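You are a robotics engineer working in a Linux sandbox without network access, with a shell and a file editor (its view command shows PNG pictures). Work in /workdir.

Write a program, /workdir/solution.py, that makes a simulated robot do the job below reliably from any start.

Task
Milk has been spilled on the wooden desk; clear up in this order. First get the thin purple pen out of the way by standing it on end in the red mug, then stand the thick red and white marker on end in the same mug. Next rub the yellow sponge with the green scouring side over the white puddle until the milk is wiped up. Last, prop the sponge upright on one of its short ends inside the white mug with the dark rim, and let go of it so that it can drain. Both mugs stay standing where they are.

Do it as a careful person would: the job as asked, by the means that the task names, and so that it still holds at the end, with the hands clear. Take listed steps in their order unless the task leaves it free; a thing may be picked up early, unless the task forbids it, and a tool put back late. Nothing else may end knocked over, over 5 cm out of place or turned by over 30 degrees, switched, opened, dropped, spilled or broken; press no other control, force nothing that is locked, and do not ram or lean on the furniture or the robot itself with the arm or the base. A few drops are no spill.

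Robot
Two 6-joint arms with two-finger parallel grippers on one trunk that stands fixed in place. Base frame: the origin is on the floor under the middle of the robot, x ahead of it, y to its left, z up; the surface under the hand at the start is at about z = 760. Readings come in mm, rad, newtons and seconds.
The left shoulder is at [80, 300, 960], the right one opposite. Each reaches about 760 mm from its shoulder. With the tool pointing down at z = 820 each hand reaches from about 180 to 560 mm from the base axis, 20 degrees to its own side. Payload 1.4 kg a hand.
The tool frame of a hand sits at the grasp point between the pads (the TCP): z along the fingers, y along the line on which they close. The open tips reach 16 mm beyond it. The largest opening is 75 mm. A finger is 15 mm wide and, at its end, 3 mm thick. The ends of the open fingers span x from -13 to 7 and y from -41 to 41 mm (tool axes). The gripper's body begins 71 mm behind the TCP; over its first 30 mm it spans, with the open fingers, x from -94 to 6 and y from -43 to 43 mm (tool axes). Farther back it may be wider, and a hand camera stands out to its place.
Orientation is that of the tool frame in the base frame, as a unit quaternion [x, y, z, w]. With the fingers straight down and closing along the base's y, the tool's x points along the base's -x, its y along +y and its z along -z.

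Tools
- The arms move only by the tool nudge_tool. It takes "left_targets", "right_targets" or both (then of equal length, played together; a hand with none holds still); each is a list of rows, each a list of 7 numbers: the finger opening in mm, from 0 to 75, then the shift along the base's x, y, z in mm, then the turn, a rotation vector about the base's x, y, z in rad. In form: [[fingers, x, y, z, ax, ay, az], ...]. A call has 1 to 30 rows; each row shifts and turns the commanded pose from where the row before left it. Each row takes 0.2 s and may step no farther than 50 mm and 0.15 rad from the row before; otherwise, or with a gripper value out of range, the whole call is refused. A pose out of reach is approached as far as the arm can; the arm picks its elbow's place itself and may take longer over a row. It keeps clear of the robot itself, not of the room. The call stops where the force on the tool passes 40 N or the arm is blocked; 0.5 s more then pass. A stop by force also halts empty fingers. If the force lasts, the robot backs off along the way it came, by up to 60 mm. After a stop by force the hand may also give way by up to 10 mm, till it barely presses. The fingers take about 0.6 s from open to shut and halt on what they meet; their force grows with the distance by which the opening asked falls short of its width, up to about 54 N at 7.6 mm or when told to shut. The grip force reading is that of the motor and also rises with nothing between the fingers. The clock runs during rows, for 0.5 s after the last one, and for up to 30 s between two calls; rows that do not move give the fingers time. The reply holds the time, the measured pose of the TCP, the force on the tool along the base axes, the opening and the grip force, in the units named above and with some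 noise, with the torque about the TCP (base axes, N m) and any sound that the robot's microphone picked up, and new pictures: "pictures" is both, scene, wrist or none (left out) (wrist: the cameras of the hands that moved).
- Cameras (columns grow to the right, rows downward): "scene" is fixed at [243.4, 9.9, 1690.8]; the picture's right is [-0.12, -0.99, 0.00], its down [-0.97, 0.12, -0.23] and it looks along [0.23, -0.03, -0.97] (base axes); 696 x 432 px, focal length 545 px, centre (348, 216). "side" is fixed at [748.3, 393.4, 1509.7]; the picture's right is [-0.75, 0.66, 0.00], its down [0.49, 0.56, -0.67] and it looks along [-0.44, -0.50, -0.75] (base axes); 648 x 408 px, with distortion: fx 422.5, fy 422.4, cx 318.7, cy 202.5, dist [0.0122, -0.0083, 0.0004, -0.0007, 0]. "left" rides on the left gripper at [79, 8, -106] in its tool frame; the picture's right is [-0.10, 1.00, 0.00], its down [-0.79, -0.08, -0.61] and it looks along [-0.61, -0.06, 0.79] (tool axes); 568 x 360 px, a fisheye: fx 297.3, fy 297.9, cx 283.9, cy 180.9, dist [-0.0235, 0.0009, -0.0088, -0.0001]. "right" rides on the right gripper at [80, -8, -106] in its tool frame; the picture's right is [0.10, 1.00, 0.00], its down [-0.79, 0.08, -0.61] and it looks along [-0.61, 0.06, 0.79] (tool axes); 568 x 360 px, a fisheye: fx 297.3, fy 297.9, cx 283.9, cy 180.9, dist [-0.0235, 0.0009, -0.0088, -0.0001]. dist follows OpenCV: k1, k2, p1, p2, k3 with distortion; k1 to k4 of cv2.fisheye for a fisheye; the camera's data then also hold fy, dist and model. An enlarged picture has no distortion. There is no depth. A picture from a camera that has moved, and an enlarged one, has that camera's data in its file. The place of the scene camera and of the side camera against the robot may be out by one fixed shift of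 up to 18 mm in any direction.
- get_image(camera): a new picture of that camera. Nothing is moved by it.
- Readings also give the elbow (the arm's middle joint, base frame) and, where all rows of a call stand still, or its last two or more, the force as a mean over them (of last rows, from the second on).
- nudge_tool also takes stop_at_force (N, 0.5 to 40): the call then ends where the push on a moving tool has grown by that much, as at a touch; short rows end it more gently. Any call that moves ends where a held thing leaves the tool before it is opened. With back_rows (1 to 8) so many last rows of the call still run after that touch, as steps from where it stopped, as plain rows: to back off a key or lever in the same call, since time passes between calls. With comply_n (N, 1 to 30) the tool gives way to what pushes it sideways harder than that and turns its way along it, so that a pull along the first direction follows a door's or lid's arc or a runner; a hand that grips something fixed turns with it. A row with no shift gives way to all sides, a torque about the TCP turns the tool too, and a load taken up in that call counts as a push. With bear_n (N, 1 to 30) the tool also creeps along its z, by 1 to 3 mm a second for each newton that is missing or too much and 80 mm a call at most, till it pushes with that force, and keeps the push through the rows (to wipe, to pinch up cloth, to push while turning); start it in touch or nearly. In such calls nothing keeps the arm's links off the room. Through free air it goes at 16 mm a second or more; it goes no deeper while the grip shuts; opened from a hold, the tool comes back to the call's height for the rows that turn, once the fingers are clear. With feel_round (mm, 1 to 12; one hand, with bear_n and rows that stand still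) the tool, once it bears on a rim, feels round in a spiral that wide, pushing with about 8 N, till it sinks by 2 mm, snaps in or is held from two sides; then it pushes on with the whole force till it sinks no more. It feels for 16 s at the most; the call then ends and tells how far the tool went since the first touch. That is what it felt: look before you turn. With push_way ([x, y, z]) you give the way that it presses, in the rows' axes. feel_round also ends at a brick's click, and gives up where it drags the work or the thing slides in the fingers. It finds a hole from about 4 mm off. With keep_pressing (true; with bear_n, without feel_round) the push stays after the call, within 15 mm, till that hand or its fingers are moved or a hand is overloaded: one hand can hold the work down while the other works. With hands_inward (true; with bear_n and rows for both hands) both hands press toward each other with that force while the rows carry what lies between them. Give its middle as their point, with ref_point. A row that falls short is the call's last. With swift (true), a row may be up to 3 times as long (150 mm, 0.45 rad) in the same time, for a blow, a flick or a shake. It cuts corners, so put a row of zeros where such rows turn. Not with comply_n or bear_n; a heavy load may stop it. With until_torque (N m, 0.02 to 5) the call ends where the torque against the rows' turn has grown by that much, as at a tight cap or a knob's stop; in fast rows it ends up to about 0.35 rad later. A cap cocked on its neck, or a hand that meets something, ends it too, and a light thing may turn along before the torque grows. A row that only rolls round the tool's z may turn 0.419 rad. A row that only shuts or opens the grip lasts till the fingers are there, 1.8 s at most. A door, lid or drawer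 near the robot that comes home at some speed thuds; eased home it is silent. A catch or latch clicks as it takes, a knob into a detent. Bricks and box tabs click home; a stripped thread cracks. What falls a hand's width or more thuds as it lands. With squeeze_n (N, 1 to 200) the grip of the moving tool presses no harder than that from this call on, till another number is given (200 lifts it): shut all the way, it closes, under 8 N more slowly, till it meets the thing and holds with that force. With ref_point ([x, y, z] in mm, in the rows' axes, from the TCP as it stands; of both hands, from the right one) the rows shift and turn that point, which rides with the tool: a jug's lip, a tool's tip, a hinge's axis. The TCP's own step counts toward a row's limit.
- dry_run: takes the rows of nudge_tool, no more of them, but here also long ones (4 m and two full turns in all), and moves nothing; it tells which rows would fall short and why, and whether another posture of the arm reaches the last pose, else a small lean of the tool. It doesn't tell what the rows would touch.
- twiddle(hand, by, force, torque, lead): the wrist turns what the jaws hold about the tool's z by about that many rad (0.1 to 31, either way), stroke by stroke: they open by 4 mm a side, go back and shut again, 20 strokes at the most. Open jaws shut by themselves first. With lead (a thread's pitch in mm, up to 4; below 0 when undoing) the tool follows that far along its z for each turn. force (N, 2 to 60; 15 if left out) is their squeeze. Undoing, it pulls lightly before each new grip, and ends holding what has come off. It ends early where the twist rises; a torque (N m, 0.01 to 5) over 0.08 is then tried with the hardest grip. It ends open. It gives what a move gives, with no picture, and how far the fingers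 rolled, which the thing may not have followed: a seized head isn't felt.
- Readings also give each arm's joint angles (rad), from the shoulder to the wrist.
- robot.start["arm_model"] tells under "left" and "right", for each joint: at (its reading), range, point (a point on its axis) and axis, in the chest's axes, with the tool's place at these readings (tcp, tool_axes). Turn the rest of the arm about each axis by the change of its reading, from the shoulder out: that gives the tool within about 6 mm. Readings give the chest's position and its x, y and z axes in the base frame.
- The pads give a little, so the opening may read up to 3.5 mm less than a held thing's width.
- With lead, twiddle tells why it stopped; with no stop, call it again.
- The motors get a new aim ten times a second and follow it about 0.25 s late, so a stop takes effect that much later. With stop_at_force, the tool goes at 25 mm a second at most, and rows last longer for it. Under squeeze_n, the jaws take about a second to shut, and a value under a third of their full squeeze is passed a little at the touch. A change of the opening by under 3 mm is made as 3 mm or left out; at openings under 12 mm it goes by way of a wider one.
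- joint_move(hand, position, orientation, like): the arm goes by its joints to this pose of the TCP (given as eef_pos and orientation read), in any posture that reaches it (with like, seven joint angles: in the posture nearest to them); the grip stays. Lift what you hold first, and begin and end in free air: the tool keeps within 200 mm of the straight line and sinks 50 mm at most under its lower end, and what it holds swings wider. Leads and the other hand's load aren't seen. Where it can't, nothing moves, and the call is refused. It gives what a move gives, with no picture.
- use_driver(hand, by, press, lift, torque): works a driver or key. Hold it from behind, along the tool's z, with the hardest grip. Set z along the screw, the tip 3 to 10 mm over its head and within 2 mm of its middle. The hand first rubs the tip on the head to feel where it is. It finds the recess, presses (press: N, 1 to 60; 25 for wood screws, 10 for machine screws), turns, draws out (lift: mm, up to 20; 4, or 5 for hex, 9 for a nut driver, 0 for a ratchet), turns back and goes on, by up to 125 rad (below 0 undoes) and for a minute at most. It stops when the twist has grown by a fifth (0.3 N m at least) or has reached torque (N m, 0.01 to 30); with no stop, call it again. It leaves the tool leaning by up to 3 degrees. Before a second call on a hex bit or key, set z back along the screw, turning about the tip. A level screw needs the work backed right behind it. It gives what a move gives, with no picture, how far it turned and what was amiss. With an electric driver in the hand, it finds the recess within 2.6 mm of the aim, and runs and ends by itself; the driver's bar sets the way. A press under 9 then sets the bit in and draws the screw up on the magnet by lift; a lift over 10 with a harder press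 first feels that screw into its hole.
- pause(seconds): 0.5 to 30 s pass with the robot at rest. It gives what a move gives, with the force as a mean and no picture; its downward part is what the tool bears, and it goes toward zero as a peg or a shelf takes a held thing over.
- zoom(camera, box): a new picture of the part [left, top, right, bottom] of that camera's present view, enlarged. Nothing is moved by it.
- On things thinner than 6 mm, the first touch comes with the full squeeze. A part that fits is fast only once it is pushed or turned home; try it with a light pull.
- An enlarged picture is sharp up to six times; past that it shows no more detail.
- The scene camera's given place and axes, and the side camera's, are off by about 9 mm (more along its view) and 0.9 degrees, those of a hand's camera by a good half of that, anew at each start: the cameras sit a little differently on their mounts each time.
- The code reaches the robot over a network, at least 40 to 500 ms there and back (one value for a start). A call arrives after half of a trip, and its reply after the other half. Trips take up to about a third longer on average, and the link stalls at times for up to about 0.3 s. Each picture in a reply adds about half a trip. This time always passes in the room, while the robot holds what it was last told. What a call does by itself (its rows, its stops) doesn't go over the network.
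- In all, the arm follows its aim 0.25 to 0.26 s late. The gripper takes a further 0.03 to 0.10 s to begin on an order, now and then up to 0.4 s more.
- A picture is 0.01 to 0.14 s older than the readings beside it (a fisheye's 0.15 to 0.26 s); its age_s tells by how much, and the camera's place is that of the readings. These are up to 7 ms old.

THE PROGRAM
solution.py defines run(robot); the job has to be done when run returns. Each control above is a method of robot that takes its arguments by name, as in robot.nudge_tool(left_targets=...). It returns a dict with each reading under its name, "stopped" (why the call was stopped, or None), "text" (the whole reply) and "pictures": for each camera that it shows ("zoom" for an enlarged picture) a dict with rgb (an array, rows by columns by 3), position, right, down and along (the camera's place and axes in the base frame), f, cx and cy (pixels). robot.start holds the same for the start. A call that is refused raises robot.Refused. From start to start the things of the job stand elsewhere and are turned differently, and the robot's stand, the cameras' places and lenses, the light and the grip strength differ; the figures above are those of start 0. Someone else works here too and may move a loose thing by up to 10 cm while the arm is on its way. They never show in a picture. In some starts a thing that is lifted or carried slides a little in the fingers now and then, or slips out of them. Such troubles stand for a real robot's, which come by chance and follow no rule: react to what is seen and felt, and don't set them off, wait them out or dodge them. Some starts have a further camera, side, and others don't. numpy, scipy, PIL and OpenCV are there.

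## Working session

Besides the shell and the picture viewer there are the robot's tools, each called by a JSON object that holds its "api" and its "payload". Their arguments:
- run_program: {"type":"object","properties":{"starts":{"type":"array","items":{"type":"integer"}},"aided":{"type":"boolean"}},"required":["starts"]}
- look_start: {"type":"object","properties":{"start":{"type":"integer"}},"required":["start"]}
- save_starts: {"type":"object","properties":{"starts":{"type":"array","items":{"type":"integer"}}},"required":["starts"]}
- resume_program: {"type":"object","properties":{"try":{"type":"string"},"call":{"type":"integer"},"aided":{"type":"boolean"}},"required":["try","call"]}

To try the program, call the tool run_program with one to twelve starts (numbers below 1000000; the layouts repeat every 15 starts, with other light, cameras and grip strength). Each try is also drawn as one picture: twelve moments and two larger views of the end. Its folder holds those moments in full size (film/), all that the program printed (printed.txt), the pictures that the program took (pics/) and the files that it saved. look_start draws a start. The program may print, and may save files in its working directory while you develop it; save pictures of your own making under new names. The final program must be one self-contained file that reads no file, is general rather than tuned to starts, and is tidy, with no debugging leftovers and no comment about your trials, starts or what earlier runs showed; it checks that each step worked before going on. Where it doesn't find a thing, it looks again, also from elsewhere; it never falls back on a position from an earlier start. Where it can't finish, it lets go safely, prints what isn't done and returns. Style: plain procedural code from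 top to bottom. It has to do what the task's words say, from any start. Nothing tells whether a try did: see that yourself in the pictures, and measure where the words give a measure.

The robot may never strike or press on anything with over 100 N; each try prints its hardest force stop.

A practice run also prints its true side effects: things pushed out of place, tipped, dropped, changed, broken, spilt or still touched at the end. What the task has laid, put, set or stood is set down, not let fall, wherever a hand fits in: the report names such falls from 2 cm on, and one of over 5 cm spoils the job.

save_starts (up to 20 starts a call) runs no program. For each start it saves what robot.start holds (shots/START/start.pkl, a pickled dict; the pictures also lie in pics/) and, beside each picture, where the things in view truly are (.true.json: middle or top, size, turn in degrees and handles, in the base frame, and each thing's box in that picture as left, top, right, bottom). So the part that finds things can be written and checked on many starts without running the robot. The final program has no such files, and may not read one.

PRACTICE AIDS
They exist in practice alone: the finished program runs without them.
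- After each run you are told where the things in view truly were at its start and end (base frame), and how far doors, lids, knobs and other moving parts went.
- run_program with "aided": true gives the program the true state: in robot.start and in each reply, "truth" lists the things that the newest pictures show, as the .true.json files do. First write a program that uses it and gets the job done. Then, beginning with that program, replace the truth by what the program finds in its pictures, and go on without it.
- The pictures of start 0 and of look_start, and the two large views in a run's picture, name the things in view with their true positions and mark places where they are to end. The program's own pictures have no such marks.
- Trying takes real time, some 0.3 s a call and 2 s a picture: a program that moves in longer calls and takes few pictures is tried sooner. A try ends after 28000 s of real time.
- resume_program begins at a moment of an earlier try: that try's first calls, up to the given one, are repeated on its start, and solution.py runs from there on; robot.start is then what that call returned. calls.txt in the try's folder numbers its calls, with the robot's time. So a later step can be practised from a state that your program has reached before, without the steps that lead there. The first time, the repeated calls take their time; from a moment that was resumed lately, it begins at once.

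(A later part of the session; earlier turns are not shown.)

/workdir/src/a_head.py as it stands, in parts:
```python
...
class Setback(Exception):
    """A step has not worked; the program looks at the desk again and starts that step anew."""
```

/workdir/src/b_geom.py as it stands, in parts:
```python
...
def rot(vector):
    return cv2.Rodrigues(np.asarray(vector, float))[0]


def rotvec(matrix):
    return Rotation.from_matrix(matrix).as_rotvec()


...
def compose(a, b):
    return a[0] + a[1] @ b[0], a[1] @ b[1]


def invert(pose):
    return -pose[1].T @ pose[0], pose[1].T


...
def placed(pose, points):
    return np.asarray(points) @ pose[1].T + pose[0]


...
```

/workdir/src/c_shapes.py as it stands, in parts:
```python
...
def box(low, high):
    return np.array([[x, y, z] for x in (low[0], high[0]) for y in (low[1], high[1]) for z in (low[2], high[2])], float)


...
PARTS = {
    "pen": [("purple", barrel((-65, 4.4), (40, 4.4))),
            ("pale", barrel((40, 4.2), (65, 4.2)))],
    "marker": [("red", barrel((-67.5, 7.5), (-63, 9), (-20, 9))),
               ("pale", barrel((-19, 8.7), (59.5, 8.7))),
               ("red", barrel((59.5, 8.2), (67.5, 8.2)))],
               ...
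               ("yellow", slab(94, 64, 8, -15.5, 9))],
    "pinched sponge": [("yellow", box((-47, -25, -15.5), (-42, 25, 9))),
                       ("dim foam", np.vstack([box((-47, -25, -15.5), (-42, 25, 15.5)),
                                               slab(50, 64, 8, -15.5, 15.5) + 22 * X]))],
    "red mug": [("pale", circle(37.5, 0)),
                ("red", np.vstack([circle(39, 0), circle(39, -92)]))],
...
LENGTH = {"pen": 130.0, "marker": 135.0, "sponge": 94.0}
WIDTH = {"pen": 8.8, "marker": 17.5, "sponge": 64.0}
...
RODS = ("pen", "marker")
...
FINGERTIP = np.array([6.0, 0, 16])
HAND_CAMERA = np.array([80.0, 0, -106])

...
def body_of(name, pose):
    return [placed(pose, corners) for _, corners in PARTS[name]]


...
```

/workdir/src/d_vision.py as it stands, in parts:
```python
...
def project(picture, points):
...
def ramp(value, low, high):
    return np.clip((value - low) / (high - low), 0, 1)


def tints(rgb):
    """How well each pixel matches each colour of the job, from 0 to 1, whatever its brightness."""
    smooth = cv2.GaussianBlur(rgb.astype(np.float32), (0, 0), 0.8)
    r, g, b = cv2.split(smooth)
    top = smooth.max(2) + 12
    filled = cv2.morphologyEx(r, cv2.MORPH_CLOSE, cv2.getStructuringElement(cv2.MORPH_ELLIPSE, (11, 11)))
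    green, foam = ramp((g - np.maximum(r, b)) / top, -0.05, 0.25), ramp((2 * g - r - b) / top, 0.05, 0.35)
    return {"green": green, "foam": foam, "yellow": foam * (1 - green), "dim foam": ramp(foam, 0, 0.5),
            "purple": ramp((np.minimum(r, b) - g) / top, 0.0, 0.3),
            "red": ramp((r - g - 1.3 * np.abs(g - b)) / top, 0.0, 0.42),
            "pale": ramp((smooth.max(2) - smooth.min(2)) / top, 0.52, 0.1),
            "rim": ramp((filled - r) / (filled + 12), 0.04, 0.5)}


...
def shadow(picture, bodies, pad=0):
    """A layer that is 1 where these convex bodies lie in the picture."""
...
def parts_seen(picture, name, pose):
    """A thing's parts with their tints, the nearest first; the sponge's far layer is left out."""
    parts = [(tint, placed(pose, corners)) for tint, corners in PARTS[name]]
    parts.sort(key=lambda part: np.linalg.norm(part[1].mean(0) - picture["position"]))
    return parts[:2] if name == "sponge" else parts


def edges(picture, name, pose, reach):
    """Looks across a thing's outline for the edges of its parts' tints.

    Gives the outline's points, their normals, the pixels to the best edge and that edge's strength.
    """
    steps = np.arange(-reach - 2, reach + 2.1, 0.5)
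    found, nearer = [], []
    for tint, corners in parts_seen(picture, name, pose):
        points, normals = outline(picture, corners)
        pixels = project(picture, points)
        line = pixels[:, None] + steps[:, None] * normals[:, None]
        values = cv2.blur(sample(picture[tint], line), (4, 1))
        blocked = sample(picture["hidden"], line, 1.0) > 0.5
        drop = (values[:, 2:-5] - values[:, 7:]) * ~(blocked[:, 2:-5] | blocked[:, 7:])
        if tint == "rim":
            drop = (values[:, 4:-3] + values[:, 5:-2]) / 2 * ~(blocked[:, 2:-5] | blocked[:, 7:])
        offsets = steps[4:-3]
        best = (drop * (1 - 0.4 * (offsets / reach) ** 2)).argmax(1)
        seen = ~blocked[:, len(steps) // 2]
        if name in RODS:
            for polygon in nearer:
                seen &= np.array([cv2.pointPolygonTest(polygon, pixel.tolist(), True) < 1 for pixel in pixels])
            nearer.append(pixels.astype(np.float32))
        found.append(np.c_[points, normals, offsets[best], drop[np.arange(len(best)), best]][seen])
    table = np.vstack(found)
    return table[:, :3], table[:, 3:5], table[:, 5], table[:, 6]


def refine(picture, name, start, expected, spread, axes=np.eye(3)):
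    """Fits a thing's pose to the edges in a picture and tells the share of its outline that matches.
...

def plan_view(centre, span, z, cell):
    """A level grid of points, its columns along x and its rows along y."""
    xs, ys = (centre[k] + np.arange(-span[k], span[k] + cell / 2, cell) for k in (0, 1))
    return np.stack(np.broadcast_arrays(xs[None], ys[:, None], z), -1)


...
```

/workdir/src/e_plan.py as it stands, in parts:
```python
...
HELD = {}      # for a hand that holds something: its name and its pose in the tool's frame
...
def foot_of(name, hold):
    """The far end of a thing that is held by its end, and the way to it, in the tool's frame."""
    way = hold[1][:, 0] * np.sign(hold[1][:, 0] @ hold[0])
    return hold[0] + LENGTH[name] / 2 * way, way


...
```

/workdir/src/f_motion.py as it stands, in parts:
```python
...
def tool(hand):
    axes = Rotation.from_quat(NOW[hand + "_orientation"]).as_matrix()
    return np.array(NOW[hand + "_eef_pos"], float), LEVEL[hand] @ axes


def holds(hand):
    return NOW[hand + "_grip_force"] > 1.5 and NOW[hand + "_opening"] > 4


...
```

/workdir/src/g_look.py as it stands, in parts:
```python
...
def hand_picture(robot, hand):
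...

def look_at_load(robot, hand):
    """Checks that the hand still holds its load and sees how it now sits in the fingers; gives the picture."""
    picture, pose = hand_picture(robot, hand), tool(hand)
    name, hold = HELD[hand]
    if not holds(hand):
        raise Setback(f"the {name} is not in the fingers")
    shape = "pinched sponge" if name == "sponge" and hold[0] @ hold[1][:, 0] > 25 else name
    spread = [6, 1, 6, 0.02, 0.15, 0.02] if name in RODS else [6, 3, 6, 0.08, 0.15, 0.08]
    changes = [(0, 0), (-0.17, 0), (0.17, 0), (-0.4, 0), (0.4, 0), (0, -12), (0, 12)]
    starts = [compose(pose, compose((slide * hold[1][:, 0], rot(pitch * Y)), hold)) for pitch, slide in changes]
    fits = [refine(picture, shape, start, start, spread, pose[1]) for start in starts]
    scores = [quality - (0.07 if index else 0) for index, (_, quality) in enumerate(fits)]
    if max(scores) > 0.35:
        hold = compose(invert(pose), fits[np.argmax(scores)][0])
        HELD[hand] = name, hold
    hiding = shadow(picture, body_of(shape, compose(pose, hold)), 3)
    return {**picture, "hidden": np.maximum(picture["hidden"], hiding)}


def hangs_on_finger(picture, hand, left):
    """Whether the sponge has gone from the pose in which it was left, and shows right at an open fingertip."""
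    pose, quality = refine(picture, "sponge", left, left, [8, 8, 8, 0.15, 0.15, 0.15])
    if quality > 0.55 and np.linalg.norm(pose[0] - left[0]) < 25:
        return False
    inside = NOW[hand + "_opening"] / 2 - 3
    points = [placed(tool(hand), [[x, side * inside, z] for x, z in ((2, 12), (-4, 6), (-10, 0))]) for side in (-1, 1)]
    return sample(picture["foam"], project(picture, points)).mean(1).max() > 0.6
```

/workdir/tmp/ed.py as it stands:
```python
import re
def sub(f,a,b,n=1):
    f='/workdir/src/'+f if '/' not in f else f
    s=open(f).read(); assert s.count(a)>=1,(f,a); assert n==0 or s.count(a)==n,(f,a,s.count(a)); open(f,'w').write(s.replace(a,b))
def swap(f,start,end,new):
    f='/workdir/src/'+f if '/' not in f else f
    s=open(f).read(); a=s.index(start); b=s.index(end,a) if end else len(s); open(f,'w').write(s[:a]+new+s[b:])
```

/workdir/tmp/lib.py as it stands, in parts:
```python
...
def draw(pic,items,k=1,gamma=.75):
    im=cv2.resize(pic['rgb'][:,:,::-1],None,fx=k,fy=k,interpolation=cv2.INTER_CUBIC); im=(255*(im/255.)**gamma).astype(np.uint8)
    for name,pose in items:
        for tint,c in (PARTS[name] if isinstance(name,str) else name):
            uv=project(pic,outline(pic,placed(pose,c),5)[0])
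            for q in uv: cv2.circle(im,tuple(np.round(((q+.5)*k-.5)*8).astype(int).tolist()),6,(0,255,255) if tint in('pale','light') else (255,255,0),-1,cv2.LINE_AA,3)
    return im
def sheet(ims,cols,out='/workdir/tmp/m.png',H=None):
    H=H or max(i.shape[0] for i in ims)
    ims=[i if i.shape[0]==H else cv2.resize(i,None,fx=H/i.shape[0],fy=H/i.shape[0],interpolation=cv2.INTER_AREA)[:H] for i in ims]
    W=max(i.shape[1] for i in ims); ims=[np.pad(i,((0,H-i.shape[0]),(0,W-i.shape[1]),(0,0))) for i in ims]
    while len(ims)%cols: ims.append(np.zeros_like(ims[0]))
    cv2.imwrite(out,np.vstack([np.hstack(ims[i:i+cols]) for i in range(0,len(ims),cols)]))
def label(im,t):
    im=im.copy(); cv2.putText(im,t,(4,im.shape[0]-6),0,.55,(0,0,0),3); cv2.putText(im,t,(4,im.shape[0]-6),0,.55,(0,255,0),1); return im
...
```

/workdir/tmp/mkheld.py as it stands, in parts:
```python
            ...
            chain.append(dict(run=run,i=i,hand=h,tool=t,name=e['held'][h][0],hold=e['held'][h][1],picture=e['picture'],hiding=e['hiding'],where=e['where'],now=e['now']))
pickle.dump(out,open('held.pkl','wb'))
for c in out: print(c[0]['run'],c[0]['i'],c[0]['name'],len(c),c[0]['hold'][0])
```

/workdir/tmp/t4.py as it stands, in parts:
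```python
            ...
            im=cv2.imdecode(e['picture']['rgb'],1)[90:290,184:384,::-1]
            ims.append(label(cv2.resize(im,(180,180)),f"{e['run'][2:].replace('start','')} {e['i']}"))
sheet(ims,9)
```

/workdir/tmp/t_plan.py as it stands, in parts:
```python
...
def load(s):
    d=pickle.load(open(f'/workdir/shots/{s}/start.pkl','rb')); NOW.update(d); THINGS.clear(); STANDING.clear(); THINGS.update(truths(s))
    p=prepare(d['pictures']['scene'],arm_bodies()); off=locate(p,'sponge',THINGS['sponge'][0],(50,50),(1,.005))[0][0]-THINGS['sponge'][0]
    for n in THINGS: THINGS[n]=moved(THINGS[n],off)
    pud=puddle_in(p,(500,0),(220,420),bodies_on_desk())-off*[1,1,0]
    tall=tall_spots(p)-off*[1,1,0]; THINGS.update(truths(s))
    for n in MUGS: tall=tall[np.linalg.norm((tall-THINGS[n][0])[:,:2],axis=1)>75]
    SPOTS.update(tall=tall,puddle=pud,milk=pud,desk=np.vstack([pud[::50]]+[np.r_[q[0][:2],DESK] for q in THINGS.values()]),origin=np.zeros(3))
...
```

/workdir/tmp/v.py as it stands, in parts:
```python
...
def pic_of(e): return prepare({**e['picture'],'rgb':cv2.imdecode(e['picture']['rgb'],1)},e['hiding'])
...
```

View /workdir/tmp/m.png

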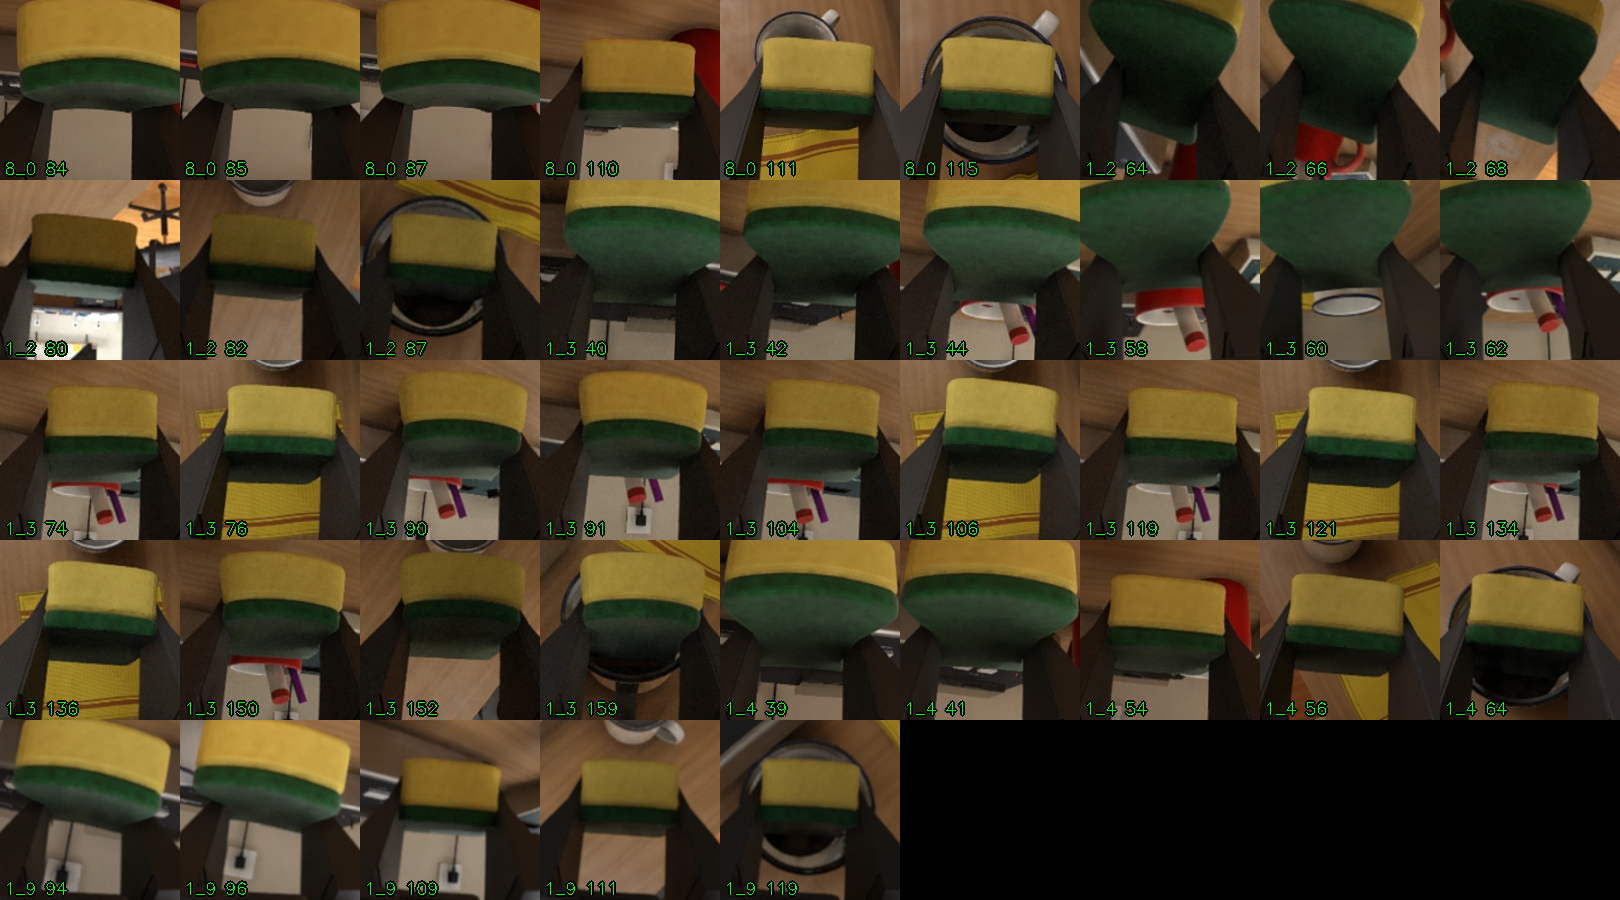

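```bash
cd /workdir/tmp; cp -r ../src src_011; cat > e1.py <<'E'
from ed import *
swap('c_shapes.py','    "pinched sponge"','    "red mug": [("pale"','''    "pinched sponge": [("yellow", box((-46, -24, -15.5), (-42, 24, 9))),
                       ("dim green", box((-46, -24, 9), (46, 24, 15.5)))],
''')
sub('d_vision.py','''"yellow": foam * (1 - green), "dim foam": ramp(foam, 0, 0.5),''','''"yellow": foam * (1 - green),
            "dim green": ramp(foam, 0, 0.5) * ramp((g - r) / top, -0.07, 0.02),''')
sub('d_vision.py','''        if name in RODS:
            for polygon''','''        if name == "pinched sponge":
            seen &= np.abs(normals[:, 0]) < 0.6
        if name in RODS:
            for polygon''')
swap('g_look.py','def look_at_load','def hangs_on_finger','''def seat_in_fingers(picture, pose, name, hold):
    """How a held thing sits in the fingers now; a slide or a turn is believed only if it fits clearly better."""
    shape = name if name in RODS else "pinched sponge"
    spread = [4, 1, 4, 0.02, 0.15, 0.02] if name in RODS else [4, 0.5, 4, 0.04, 0.12, 0.04]
    best = 0.0, hold
    for pitch, slide in [(0, 0), (-0.17, 0), (0.17, 0), (-0.4, 0), (0.4, 0), (0, -12), (0, 12)]:
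        start = compose(pose, compose((slide * hold[1][:, 0], rot(pitch * Y)), hold))
        fit, quality = refine(picture, shape, start, start, spread, pose[1])
        score = (quality - 0.2) * (len(edges(picture, shape, fit, 3)[0]) + 6) - (5 if pitch or slide else 0)
        if score > best[0]:
            best = score, compose(invert(pose), fit) if quality > (0.5 if pitch or slide else 0.35) else hold
    return best[1]


def look_at_load(robot, hand):
    """Checks that the hand still holds its load and sees how it sits; gives the picture with the load blanked."""
    picture, pose = hand_picture(robot, hand), tool(hand)
    name, hold = HELD[hand]
    if not holds(hand):
        raise Setback(f"the {name} is not in the fingers")
    HELD[hand] = name, seat_in_fingers(picture, pose, name, hold)
    hiding = shadow(picture, body_of(name, compose(pose, HELD[hand][1])), 3)
    return {**picture, "hidden": np.maximum(picture["hidden"], hiding)}


''')
E
python e1.py; cat > t5.py <<'E'
from v import *
C=pickle.load(open('held.pkl','rb'))
def desc(name,h):
    f,w=foot_of(name,h) if np.linalg.norm(h[0])>22 else (h[0],-h[1][:,0]); return f"{np.degrees(np.arctan2(-w[0],w[2])):.0f}({f[0]:.0f},{f[1]:.0f},{f[2]:.0f})"
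for c in C:
    if len(sys.argv)>1 and c[0]['name'] not in sys.argv[1]: continue
    hold=c[0]['hold']; name=c[0]['name']; s=desc(name,hold)+' |'; bad=0; n=0
    for e in c:
        pic=pic_of(e); prev=hold; hold=seat_in_fingers(pic,e['tool'],name,hold); s+=' '+(desc(name,hold) if hold is not prev else '=')
        if len(sys.argv)>2:
          for pitch,slide in ((.12,0),(-.12,0),(.3,0),(-.3,0),(0,9),(0,-9)):
            h=seat_in_fingers(pic,e['tool'],name,compose((slide*hold[1][:,0],rot(pitch*Y)),hold)); n+=1
            bad+=np.linalg.norm(np.cross(placed(h,[LENGTH[name]/2*np.sign(h[1][:,0]@h[0]),0,0])-placed(hold,[LENGTH[name]/2*np.sign(h[1][:,0]@h[0]),0,0]),hold[1][:,0]))>5
    print(c[0]['run'][2:].replace('start',''),c[0]['i'],name[:3],s,f'bad {bad}/{n}')
E
time python t5.py penmarkersponge 1
```

```text
8_0 7 pen 50(-81,0,83) | 53(-81,-0,81) 53(-78,-1,82) 53(-77,-1,81) 52(-77,-1,80) 52(-76,-1,79) 51(-75,-0,80) bad 9/36
8_0 21 mar 56(-94,0,74) | 53(-90,-1,82) 52(-87,-1,83) 53(-89,-1,83) 53(-88,-1,82) 53(-87,-0,82) 53(-88,-0,82) 53(-88,-0,82) 53(-87,-0,82) = = bad 12/60
8_0 84 spo -130(1,0,12) | -131(-1,0,17) -131(-2,0,18) -132(-2,0,18) -132(-2,0,19) bad 0/24
8_0 110 spo 56(-66,0,53) | 52(-65,1,56) 46(-58,-0,66) 46(-59,-0,67) 46(-59,-0,67) 46(-59,-0,68) 46(-57,-0,65) bad 0/36
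1_2 7 pen 56(-87,-0,74) | 57(-86,0,75) 55(-85,1,77) 54(-84,1,78) 53(-83,1,79) 54(-84,1,78) 54(-84,2,79) = bad 24/42
1_2 23 mar 50(-88,-0,83) | 50(-88,0,87) 49(-84,-0,85) 50(-84,0,83) 29(-46,0,110) 50(-84,0,84) 50(-85,0,85) 29(-44,0,110) 49(-84,1,84) 49(-83,1,83) 50(-84,0,83) 50(-85,0,85) 28(-44,1,110) 50(-87,-0,87) bad 17/78
1_2 46 mar 50(-88,0,83) | 48(-83,1,89) 48(-80,1,86) 47(-81,1,87) 48(-81,1,87) 47(-81,1,87) 47(-80,1,86) 47(-80,2,86) bad 14/42
1_2 64 spo -104(-3,0,10) | -102(0,-0,15) -103(-1,-0,17) -103(-1,0,17) -103(-1,0,16) bad 0/24
1_2 80 spo 50(-63,0,59) | 50(-63,0,59) 50(-61,1,59) 44(-55,1,66) 45(-55,2,67) 45(-56,2,67) 46(-56,2,64) 45(-56,1,65) bad 4/42
1_3 8 pen 56(-87,0,74) | 56(-87,0,74) 56(-85,1,76) 56(-86,0,73) 56(-85,0,74) 56(-85,0,72) 56(-83,0,72) bad 23/36
1_3 23 mar 56(-94,0,74) | 54(-92,-1,78) 53(-91,-1,78) 53(-90,-1,77) 53(-90,-2,76) 53(-89,-2,77) 52(-88,-2,78) bad 0/36
1_3 40 spo -119(-1,0,11) | -116(-2,0,11) -116(-3,0,12) -117(-3,-0,13) -117(-3,-0,14) bad 0/24
1_3 58 spo -119(-1,-0,11) | -116(4,-0,18) -115(4,-0,17) -116(5,0,17) -116(4,0,19) bad 0/24
1_3 74 spo 56(-67,0,52) | 54(-65,1,56) 55(-63,1,54) 54(-64,1,55) bad 0/18
1_3 90 spo 56(-67,0,52) | 56(-60,0,56) 57(-60,0,55) bad 0/12
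1_3 104 spo 56(-67,0,52) | 55(-63,-0,57) 56(-61,-1,55) 55(-63,-0,56) bad 0/18
1_3 119 spo 56(-67,0,52) | 55(-66,1,53) 55(-65,0,53) 55(-66,1,54) bad 0/18
1_3 134 spo 56(-67,0,52) | 55(-64,0,55) 56(-63,-0,53) 55(-64,0,55) bad 0/18
1_3 150 spo 56(-67,0,52) | 56(-61,0,57) 57(-62,1,55) 52(-58,2,64) 52(-57,2,66) 53(-59,2,63) 53(-58,3,63) 58(-62,3,54) 58(-61,3,54) 58(-62,3,53) bad 3/54
1_4 7 pen 50(-81,-0,83) | 48(-77,1,86) 47(-75,1,87) 48(-76,1,85) 49(-77,1,84) 48(-76,2,84) 49(-76,2,83) bad 6/36
1_4 22 mar 56(-94,0,74) | 54(-93,-1,78) 54(-92,-2,78) 54(-92,-2,78) 54(-92,-2,79) 54(-92,-2,79) 54(-93,-2,78) bad 1/36
1_4 39 spo -119(-1,0,11) | -116(-1,0,14) -116(-1,-0,15) -117(-2,-0,16) bad 0/18
1_4 54 spo 56(-67,0,52) | 56(-65,-0,52) 46(-57,-0,68) 45(-58,-0,69) 46(-58,0,70) 46(-58,0,69) 46(-58,1,69) 46(-58,1,69) 46(-58,1,69) 56(-65,1,51) 56(-64,1,50) bad 5/60
1_9 8 pen 50(-81,-0,83) | 51(-79,-0,84) 50(-78,0,84) 50(-77,1,84) 50(-76,0,84) 50(-76,0,83) 50(-76,-0,84) 48(-73,0,85) 48(-72,0,84) bad 21/48
1_9 27 mar 50(-88,0,83) | 46(-80,-1,92) 46(-80,-1,93) 46(-81,-2,93) 46(-81,-1,93) 53(-91,-1,82) 54(-93,-1,83) bad 4/36
1_9 42 mar 56(-94,0,74) | 55(-93,-1,78) 55(-93,-1,79) 56(-94,-1,79) 55(-93,-1,78) 56(-93,-1,78) 56(-94,-1,78) 55(-93,-1,79) 55(-92,-1,79) 55(-94,-1,79) bad 18/54
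1_9 60 mar 56(-94,-0,74) | 54(-93,-1,80) 54(-94,-1,82) 55(-96,-1,82) 54(-94,-1,82) 55(-96,-0,82) 55(-96,-0,82) 54(-96,-0,82) 54(-96,-0,83) bad 9/48
1_9 77 mar 56(-94,-0,74) | 54(-92,-0,80) 54(-92,-1,81) 54(-93,-1,81) 54(-93,-1,81) 54(-93,-1,81) 54(-92,-0,81) bad 3/36
1_9 94 spo -130(-0,0,11) | -129(-1,0,18) -129(-1,0,18) -129(-2,-0,20) bad 0/18
1_9 109 spo 50(-63,-0,59) | 48(-60,1,59) 44(-57,1,67) 44(-56,1,66) 44(-56,0,65) 44(-56,-0,66) 44(-56,-1,66) 44(-56,-1,66) 44(-56,-1,65) 44(-56,-2,65) 44(-56,-1,66) bad 5/60
real	1m24.798s
user	1m24.822s
sys	0m0.152s
```

```bash
cd /workdir/tmp; cat > e2.py <<'E'
from ed import *
sub('d_vision.py','''ramp(foam, 0, 0.5) * ramp((g - r) / top, -0.07, 0.02)''','''ramp(foam, 0, 0.5) * ramp((r - b) / top, 0.5, 0.3)''')
sub('d_vision.py','''def plan_view(''','''def wrong_colour(picture, name, pose):
    """The count of pixels within a thing's outline that don't have the tint of its part there."""
    count, covered = 0, picture["hidden"] > 0
    for tint, corners in parts_seen(picture, name, pose):
        layer = shadow(picture, [corners])
        count += np.sum((cv2.erode(layer, np.ones((5, 5), np.uint8)) > 0) & ~covered & (picture[tint] < 0.2))
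        covered |= cv2.dilate(layer, np.ones((5, 5), np.uint8)) > 0
    return count


def plan_view(''')
swap('g_look.py','def seat_in_fingers','def look_at_load','''def seat_in_fingers(picture, pose, name, hold):
    """How a held thing sits in the fingers now; the larger a slide or a turn, the better it has to fit."""
    shape = name if name in RODS else "pinched sponge"
    spread = [4, 1, 4, 0.02, 0.1, 0.02] if name in RODS else [4, 0.5, 4, 0.04, 0.1, 0.04]
    best = -np.inf, hold
    for pitch, slide in [(0, 0), (0, -12), (0, 12)] + [(0.14 * step, 0) for step in (-5, -4, -3, -2, -1, 1, 2, 3)]:
        start = compose(pose, compose((slide * hold[1][:, 0], rot(pitch * Y)), hold))
        fit, quality = refine(picture, shape, start, start, spread, pose[1])
        seat = compose(invert(pose), fit) if quality > 0.3 else hold
        if seat is hold and (pitch or slide):
            continue
        matched = (quality - 0.15) * (len(edges(picture, shape, fit, 3)[0]) + 6)
        change = np.linalg.norm(seat[0] - hold[0]) + 30 * np.linalg.norm(rotvec(seat[1] @ hold[1].T))
        score = matched - wrong_colour(picture, shape, compose(pose, seat)) / WIDTH[name] - change * (0.15 if name == "pen" else 0.5)
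        best = max(best, (score, seat), key=lambda option: option[0])
    return best[1]


''')
E
python e2.py; (python t5.py pen 1 > o1 &  python t5.py markersponge 1 > o2; wait); cat o1 o2
```

```text
8_0 7 pen 50(-81,0,83) | 51(-74,-0,75) 51(-71,-0,76) 51(-71,-1,74) 51(-71,-1,74) 51(-71,-1,74) 50(-70,0,75) bad 1/36
1_2 7 pen 56(-87,-0,74) | 56(-85,1,76) 55(-85,1,77) 55(-85,1,78) 54(-84,1,79) 54(-84,2,78) 55(-84,2,79) 52(-73,2,75) bad 16/42
1_3 8 pen 56(-87,0,74) | 53(-77,-0,71) 52(-77,0,72) 54(-78,-0,70) 49(-71,-1,76) 48(-68,-3,76) 48(-69,-3,74) bad 17/36
1_4 7 pen 50(-81,-0,83) | 47(-75,0,87) 50(-79,2,84) 47(-74,1,86) 48(-75,1,83) 47(-72,1,84) 41(-61,1,92) bad 7/36
1_9 8 pen 50(-81,-0,83) | 51(-79,-0,84) 51(-79,0,83) 51(-78,1,83) 50(-76,0,84) 50(-76,0,83) 50(-76,0,83) 36(-51,0,99) 38(-53,-1,96) bad 12/48
8_0 21 mar 56(-94,0,74) | 53(-90,-1,82) 52(-87,-1,83) 53(-88,-1,83) 53(-88,-1,82) 53(-87,-0,82) 53(-88,-0,82) 53(-89,-0,82) 53(-87,-0,82) = = bad 11/60
8_0 84 spo -130(1,0,12) | -131(-1,0,16) -130(-2,0,17) -131(-2,0,18) -131(-2,0,18) bad 0/24
8_0 110 spo 56(-66,0,53) | 52(-66,1,56) 52(-63,-0,56) 53(-64,0,56) 53(-65,1,55) 53(-64,1,55) 51(-60,1,57) bad 3/36
1_2 23 mar 50(-88,-0,83) | 49(-83,0,82) 49(-82,0,83) 49(-80,0,79) 49(-78,0,78) 49(-81,0,81) 50(-83,0,83) 50(-84,0,83) 50(-84,1,84) 49(-83,1,83) 50(-84,0,83) 50(-85,0,85) 50(-84,0,83) 49(-86,-0,86) bad 16/78
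1_2 46 mar 50(-88,0,83) | 48(-83,1,89) 48(-80,1,86) 47(-81,1,87) 48(-81,1,87) 47(-81,1,87) 47(-80,1,86) 47(-80,2,86) bad 12/42
1_2 64 spo -104(-3,0,10) | -102(0,-0,14) -104(-1,-0,16) -103(-1,0,17) -102(-1,0,16) bad 0/24
1_2 80 spo 50(-63,0,59) | 50(-62,0,59) 50(-61,1,58) 51(-61,1,56) 51(-59,2,56) 51(-59,2,54) 45(-55,2,64) 45(-56,2,66) bad 5/42
1_3 23 mar 56(-94,0,74) | 53(-89,-1,76) 53(-91,-0,77) 53(-87,-1,74) 53(-89,-1,75) 53(-89,-2,76) 53(-90,-1,76) bad 3/36
1_3 40 spo -119(-1,0,11) | -116(-2,0,10) -116(-3,0,11) -117(-3,-0,12) -117(-3,-0,12) bad 0/24
1_3 58 spo -119(-1,-0,11) | -116(5,0,17) -116(5,0,16) -116(5,0,17) -117(5,1,17) bad 0/24
1_3 74 spo 56(-67,0,52) | 54(-64,1,55) 55(-63,1,53) 54(-64,1,55) bad 0/18
1_3 90 spo 56(-67,0,52) | 56(-60,0,56) 57(-59,0,54) bad 1/12
1_3 104 spo 56(-67,0,52) | 55(-63,-0,56) 56(-61,-1,55) 55(-63,-1,55) bad 0/18
1_3 119 spo 56(-67,0,52) | 55(-66,0,52) 55(-64,-0,52) 55(-66,0,53) bad 0/18
1_3 134 spo 56(-67,0,52) | 55(-64,0,54) 56(-63,-0,53) 55(-63,0,54) bad 0/18
1_3 150 spo 56(-67,0,52) | 56(-60,0,57) 58(-63,1,56) 58(-62,1,53) 58(-60,2,53) 58(-61,2,52) 58(-61,3,51) 58(-60,3,51) 57(-60,3,53) 58(-61,3,53) bad 1/54
1_4 22 mar 56(-94,0,74) | 54(-93,-1,78) 54(-92,-1,78) 54(-92,-2,78) 54(-92,-2,78) 54(-92,-2,79) 54(-93,-2,78) bad 1/36
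1_4 39 spo -119(-1,0,11) | -116(-1,-0,13) -117(-1,0,14) -118(-1,0,15) bad 0/18
1_4 54 spo 56(-67,0,52) | 56(-65,-0,51) 56(-64,-0,51) 46(-57,-0,68) 46(-57,-0,68) 46(-57,0,68) 46(-58,0,68) 46(-57,0,67) 46(-57,-0,68) 47(-58,0,66) 47(-58,0,66) bad 10/60
1_9 27 mar 50(-88,0,83) | 46(-81,-1,92) 46(-81,-1,93) 46(-81,-2,93) 46(-81,-1,93) 54(-91,-1,82) 54(-93,-1,82) bad 5/36
1_9 42 mar 56(-94,0,74) | 56(-94,-1,77) 55(-93,-1,79) 56(-94,-1,78) 55(-93,-1,78) 56(-94,-1,78) 56(-94,-1,78) 55(-93,-1,79) 55(-92,-1,79) 55(-93,-1,78) bad 3/54
1_9 60 mar 56(-94,-0,74) | 54(-93,-1,80) 54(-94,-0,81) 54(-95,-0,82) 54(-94,-0,80) 54(-95,-0,81) 55(-95,-0,81) 54(-95,-0,82) 54(-96,-0,83) bad 4/48
1_9 77 mar 56(-94,-0,74) | 54(-92,-0,80) 54(-92,-1,81) 55(-94,-0,80) 55(-94,-0,81) 54(-93,-1,81) 54(-93,-0,81) bad 1/36
1_9 94 spo -130(-0,0,11) | -129(-0,0,16) -129(-0,0,15) -130(0,1,15) bad 0/18
1_9 109 spo 50(-63,-0,59) | 48(-61,1,60) 44(-56,0,65) 50(-61,-0,57) 50(-60,-0,55) 49(-60,-0,57) 50(-60,-1,56) 50(-61,-1,56) 50(-62,-1,57) 44(-55,-1,63) 44(-56,-2,64) bad 14/60
```

```bash
cd /workdir/tmp; cat > t6.py <<'E'
from v import *
C=pickle.load(open('held.pkl','rb')); ims=[]
want=eval(sys.argv[1])
for c in C:
    for e in c:
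        if (e['run'][2:].replace('start',''),e['i']) in want:
            pic=pic_of(e); name=e['name']; shape=name if name in RODS else 'pinched sponge'
            k=5 if name=='pen' else 2; pose=compose(e['tool'],e['hold']); cx,cy=project(pic,pose[0]).astype(int); r=130//k
            sl=np.s_[(cy-r)*k:(cy+r)*k,(cx-r)*k:(cx+r)*k]
            a=draw(pic,[(shape,pose)],k,.6)[sl]
            t=np.dstack([pic['hidden']*.5,pic[PARTS[shape][1][0]],pic[PARTS[shape][0][0]]]); t=cv2.resize((t*255).astype(np.uint8),None,fx=k,fy=k,interpolation=0)[sl]
            ims.append(np.vstack([label(a,f"{e['run'][2:].replace('start','')} {e['i']}"),t]))
sheet(ims,6)
E
python t6.py "[('1_3',8),('1_3',12),('1_3',14),('1_9',16),('1_4',13),('1_2',10),('1_4',56),('1_4',57),('1_4',60),('1_9',111),('1_9',119),('1_2',86)]"
```

```text
(no output)
```

View /workdir/tmp/m.png

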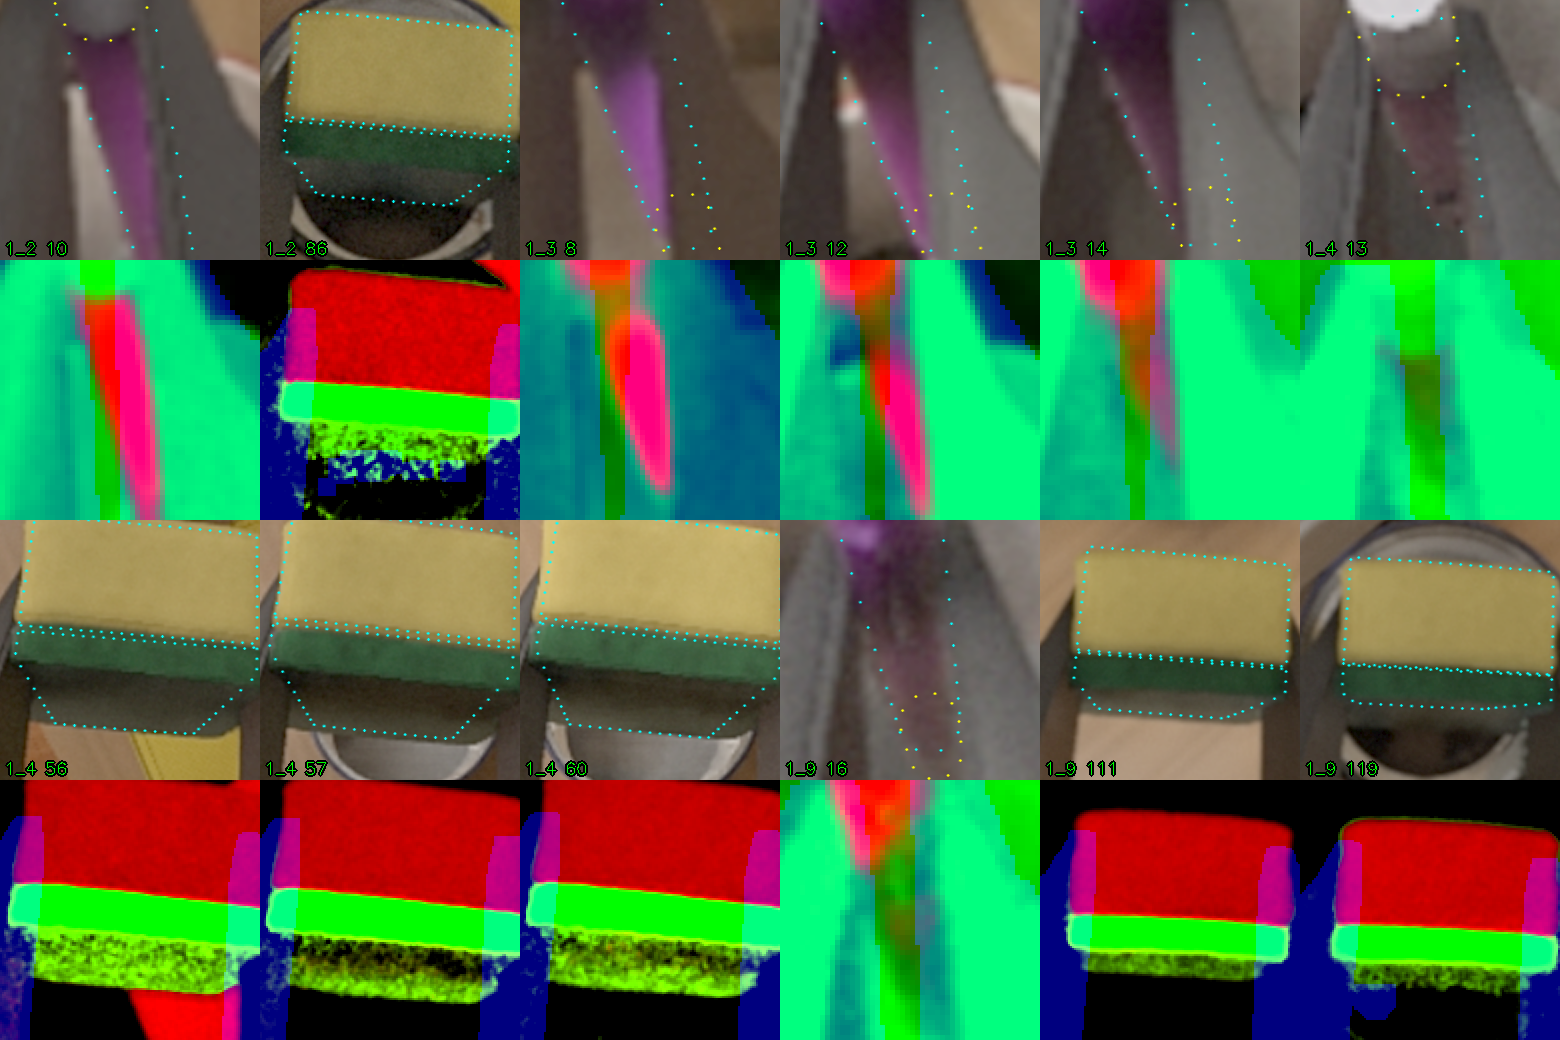

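```bash
cd /workdir/tmp; cat > e3.py <<'E'
from ed import *
swap('d_vision.py','def wrong_colour','def plan_view(','')
swap('g_look.py','def seat_in_fingers','def look_at_load','''def seat_in_fingers(picture, pose, name, hold):
    """How a held thing sits in the fingers: as before while its near end stays put, else as it fits best."""
    shape = name if name in RODS else "pinched sponge"
    points, _, offsets, strength = edges(picture, shape, compose(pose, hold), 8)
    distance = np.linalg.norm(points - picture["position"], axis=1)
    near = (distance < distance.min(initial=200) + 15) & (strength > 0.2)
    if near.sum() > 5 and np.percentile(np.abs(offsets[near]), 70) <= 1.5:
        return hold
    spread = [4, 1, 4, 0.02, 0.1, 0.02] if name in RODS else [4, 0.5, 4, 0.04, 0.1, 0.04]
    best = 0.0, hold
    for pitch, slide in [(0, 0), (0, -12), (0, 12)] + [(0.14 * step, 0) for step in (-5, -4, -3, -2, -1, 1, 2, 3)]:
        start = compose(pose, compose((slide * hold[1][:, 0], rot(pitch * Y)), hold))
        fit, quality = refine(picture, shape, start, start, spread, pose[1])
        seat = compose(invert(pose), fit)
        change = np.linalg.norm(seat[0] - hold[0]) + 30 * np.linalg.norm(rotvec(seat[1] @ hold[1].T))
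        score = quality * (len(edges(picture, shape, fit, 3)[0]) + 6) * np.exp(-change / 90)
        if quality > 0.35 and score > best[0]:
            best = score, seat
    return best[1]


''')
E
python e3.py; (python t5.py penmarker 1 > o1 &  python t5.py sponge 1 > o2; wait); cat o1 o2
```

```text
8_0 7 pen 50(-81,0,83) | 53(-81,-1,81) 54(-81,-0,80) = = = 53(-78,0,81) bad 14/36
8_0 21 mar 56(-94,0,74) | 53(-90,-1,82) 52(-87,-1,83) = = = = 53(-88,-1,82) = = = bad 28/60
1_2 7 pen 56(-87,-0,74) | 56(-85,1,76) 55(-85,1,77) = = = = = bad 28/42
1_2 23 mar 50(-88,-0,83) | 49(-83,0,82) 49(-83,-0,83) = = = = = 50(-84,1,83) = = = = 50(-87,-0,87) bad 26/78
1_2 46 mar 50(-88,0,83) | 48(-83,1,89) 48(-80,1,86) = = = = = bad 11/42
1_3 8 pen 56(-87,0,74) | 53(-77,-0,71) = 53(-77,-0,69) = = = bad 23/36
1_3 23 mar 56(-94,0,74) | = = = = 54(-90,-1,76) = bad 10/36
1_4 7 pen 50(-81,-0,83) | 47(-75,0,87) 50(-79,2,84) = = = = bad 5/36
1_4 22 mar 56(-94,0,74) | 54(-93,-1,78) 54(-92,-1,78) = = = = bad 9/36
1_9 8 pen 50(-81,-0,83) | 51(-79,-0,84) 51(-79,0,83) = = 50(-77,0,84) = = = bad 15/48
1_9 27 mar 50(-88,0,83) | 46(-81,-1,92) = = = 53(-91,-1,81) = bad 15/36
1_9 42 mar 56(-94,0,74) | 56(-94,-1,77) 55(-93,-1,79) = = = = = = = bad 31/54
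1_9 60 mar 56(-94,-0,74) | = = = = = 54(-92,0,80) 53(-91,0,81) = bad 38/48
1_9 77 mar 56(-94,-0,74) | = 53(-91,-0,80) = = = = bad 17/36
8_0 84 spo -130(1,0,12) | -131(-1,0,16) -130(-2,0,17) -131(-2,0,18) -131(-2,0,18) bad 1/24
8_0 110 spo 56(-66,0,53) | 52(-64,1,55) 52(-63,-0,56) = = = = bad 7/36
1_2 64 spo -104(-3,0,10) | -102(0,-0,14) -104(-1,-0,16) -103(-1,0,17) -102(-1,0,16) bad 0/24
1_2 80 spo 50(-63,0,59) | = 50(-62,1,59) 51(-61,1,56) = = = = bad 20/42
1_3 40 spo -119(-1,0,11) | -116(-2,0,10) -116(-3,0,11) -117(-3,-0,12) -117(-3,-0,12) bad 0/24
1_3 58 spo -119(-1,-0,11) | -116(5,0,17) -116(5,0,16) -116(5,0,17) -117(5,1,17) bad 0/24
1_3 74 spo 56(-67,0,52) | 54(-64,1,55) 55(-63,1,53) 54(-64,1,55) bad 0/18
1_3 90 spo 56(-67,0,52) | 56(-60,0,56) 57(-59,0,54) bad 1/12
1_3 104 spo 56(-67,0,52) | 55(-63,-0,56) 56(-61,-1,55) 55(-63,-1,55) bad 0/18
1_3 119 spo 56(-67,0,52) | 55(-66,0,52) 55(-64,-0,52) 55(-66,0,53) bad 0/18
1_3 134 spo 56(-67,0,52) | 55(-64,0,54) 56(-63,-0,53) 55(-63,0,54) bad 0/18
1_3 150 spo 56(-67,0,52) | 56(-60,0,57) 57(-61,1,53) 58(-61,2,51) 58(-59,2,52) 58(-60,3,51) 58(-60,3,51) 58(-60,4,51) 57(-60,4,53) 58(-61,4,53) bad 1/54
1_4 39 spo -119(-1,0,11) | -116(-1,-0,13) -117(-1,0,14) -118(-1,0,15) bad 0/18
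1_4 54 spo 56(-67,0,52) | 56(-65,-0,51) 56(-64,-0,51) 57(-65,-1,49) 57(-64,-1,49) = = = = = = bad 10/60
1_9 94 spo -130(-0,0,11) | -129(0,0,15) -129(-1,0,16) -129(-2,-0,19) bad 0/18
1_9 109 spo 50(-63,-0,59) | 48(-61,1,60) = = = = = = = = = bad 24/60
```

```bash
cd /workdir/tmp; cat > e4.py <<'E'
from ed import *
sub('g_look.py','''    points, _, offsets, strength = edges(picture, shape, compose(pose, hold), 8)''','''    points, normals, offsets, strength = edges(picture, shape, compose(pose, hold), 8)''')
sub('g_look.py','''& (strength > 0.2)
    if near.sum() > 5 and np.percentile(np.abs(offsets[near]), 70) <= 1.5:''','''& (np.abs(normals[:, 1]) > 0.5)
    if near.sum() > 3 and np.mean((np.abs(offsets[near]) <= 1.5) & (strength[near] > 0.15)) > 0.6:''')
sub('g_look.py','''        start = compose(pose, compose((slide * hold[1][:, 0], rot(pitch * Y)), hold))
''','''        turn = rot(pitch * Y)
        start = compose(pose, compose((slide * hold[1][:, 0] + PINCH - turn @ PINCH, turn), hold))
''')
sub('c_shapes.py','HAND_CAMERA =','PINCH = np.array([1.0, 0, 11])\nHAND_CAMERA =')
sub('/workdir/tmp/t5.py',"compose((slide*hold[1][:,0],rot(pitch*Y)),hold)); n+=1","compose((slide*hold[1][:,0]+PINCH-rot(pitch*Y)@PINCH,rot(pitch*Y)),hold)); n+=1")
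sub('/workdir/tmp/t5.py',"bad+=np.linalg.norm(","bad[(n-1)%6]+=np.linalg.norm(")
sub('/workdir/tmp/t5.py',"bad=0;","bad=np.zeros(6,int);")
sub('/workdir/tmp/t5.py',"{bad}/{n}","{bad}/{n//6}")
sub('/workdir/tmp/t5.py',">5\n",">(6 if name=='sponge' else 10)\n")
E
python e4.py; (python t5.py penmarker 1 > o1 &  python t5.py sponge 1 > o2; wait); cat o1 o2 | grep -v 'spo -1'
```

```text
8_0 7 pen 50(-81,0,83) | 53(-80,-1,82) 52(-77,-1,83) = = = = bad [0 0 1 2 0 0]/6
8_0 21 mar 56(-94,0,74) | 53(-90,-1,83) 52(-87,-1,82) = = = = = = = = bad [2 2 3 8 0 0]/10
1_2 7 pen 56(-87,-0,74) | 56(-85,1,76) 55(-85,1,77) = = = = = bad [1 1 7 1 1 1]/7
1_2 23 mar 50(-88,-0,83) | 49(-83,0,82) 49(-82,0,83) = = = = = = = = = = 49(-86,-0,86) bad [ 0  1 10  7  0  0]/13
1_2 46 mar 50(-88,0,83) | 48(-83,1,89) 48(-80,1,86) = = = = = bad [0 2 3 5 0 0]/7
1_3 8 pen 56(-87,0,74) | 53(-77,-0,71) = 53(-77,-0,69) = = = bad [0 1 3 0 0 0]/6
1_3 23 mar 56(-94,0,74) | = = = = = = bad [0 0 0 2 0 0]/6
1_4 7 pen 50(-81,-0,83) | 48(-77,1,86) = = = = = bad [1 0 0 1 0 0]/6
1_4 22 mar 56(-94,0,74) | 54(-93,-1,78) 54(-93,-1,78) = = = = bad [0 0 0 0 0 0]/6
1_9 8 pen 50(-81,-0,83) | 51(-79,-0,84) 51(-79,0,83) = = = = = = bad [2 1 2 2 0 1]/8
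1_9 27 mar 50(-88,0,83) | 46(-80,-1,91) = = = 53(-90,-1,80) = bad [0 0 0 0 0 0]/6
1_9 42 mar 56(-94,0,74) | 55(-93,-1,77) 55(-93,-1,79) = = = = = = = bad [2 3 4 5 0 0]/9
1_9 60 mar 56(-94,-0,74) | = = = = = 54(-92,0,80) 53(-91,0,81) = bad [0 2 1 4 0 1]/8
1_9 77 mar 56(-94,-0,74) | = 53(-90,-0,79) = = = = bad [0 0 0 2 0 0]/6
8_0 110 spo 56(-66,0,53) | 52(-66,1,56) 52(-63,-0,56) = = = = bad [2 0 5 0 0 0]/6
1_2 80 spo 50(-63,0,59) | = 50(-62,1,59) 51(-61,1,56) = = = = bad [3 1 4 2 2 2]/7
1_3 74 spo 56(-67,0,52) | 54(-64,1,55) 55(-63,1,53) 54(-64,1,54) bad [0 0 0 0 0 0]/3
1_3 90 spo 56(-67,0,52) | 56(-59,1,55) 56(-59,1,54) bad [0 0 1 0 0 0]/2
1_3 104 spo 56(-67,0,52) | 55(-63,-0,56) 56(-61,-1,55) 55(-63,-1,55) bad [0 0 0 0 0 0]/3
1_3 119 spo 56(-67,0,52) | = 55(-64,0,52) 55(-65,1,53) bad [0 0 0 0 0 0]/3
1_3 134 spo 56(-67,0,52) | 55(-64,0,54) 56(-63,-0,53) 55(-63,0,54) bad [0 0 0 0 0 0]/3
1_3 150 spo 56(-67,0,52) | 56(-61,0,57) = 58(-62,1,53) 58(-58,2,51) 58(-60,2,51) 58(-60,3,51) 58(-60,4,51) 57(-60,4,53) 58(-61,4,53) bad [0 0 1 0 0 0]/9
1_4 54 spo 56(-67,0,52) | 56(-65,-0,51) 56(-64,-1,51) 57(-65,-1,49) = = = = = = 56(-63,-1,48) bad [2 0 9 1 0 0]/10
1_9 109 spo 50(-63,-0,59) | = = = = = = = = = = bad [8 2 5 1 3 2]/10
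```

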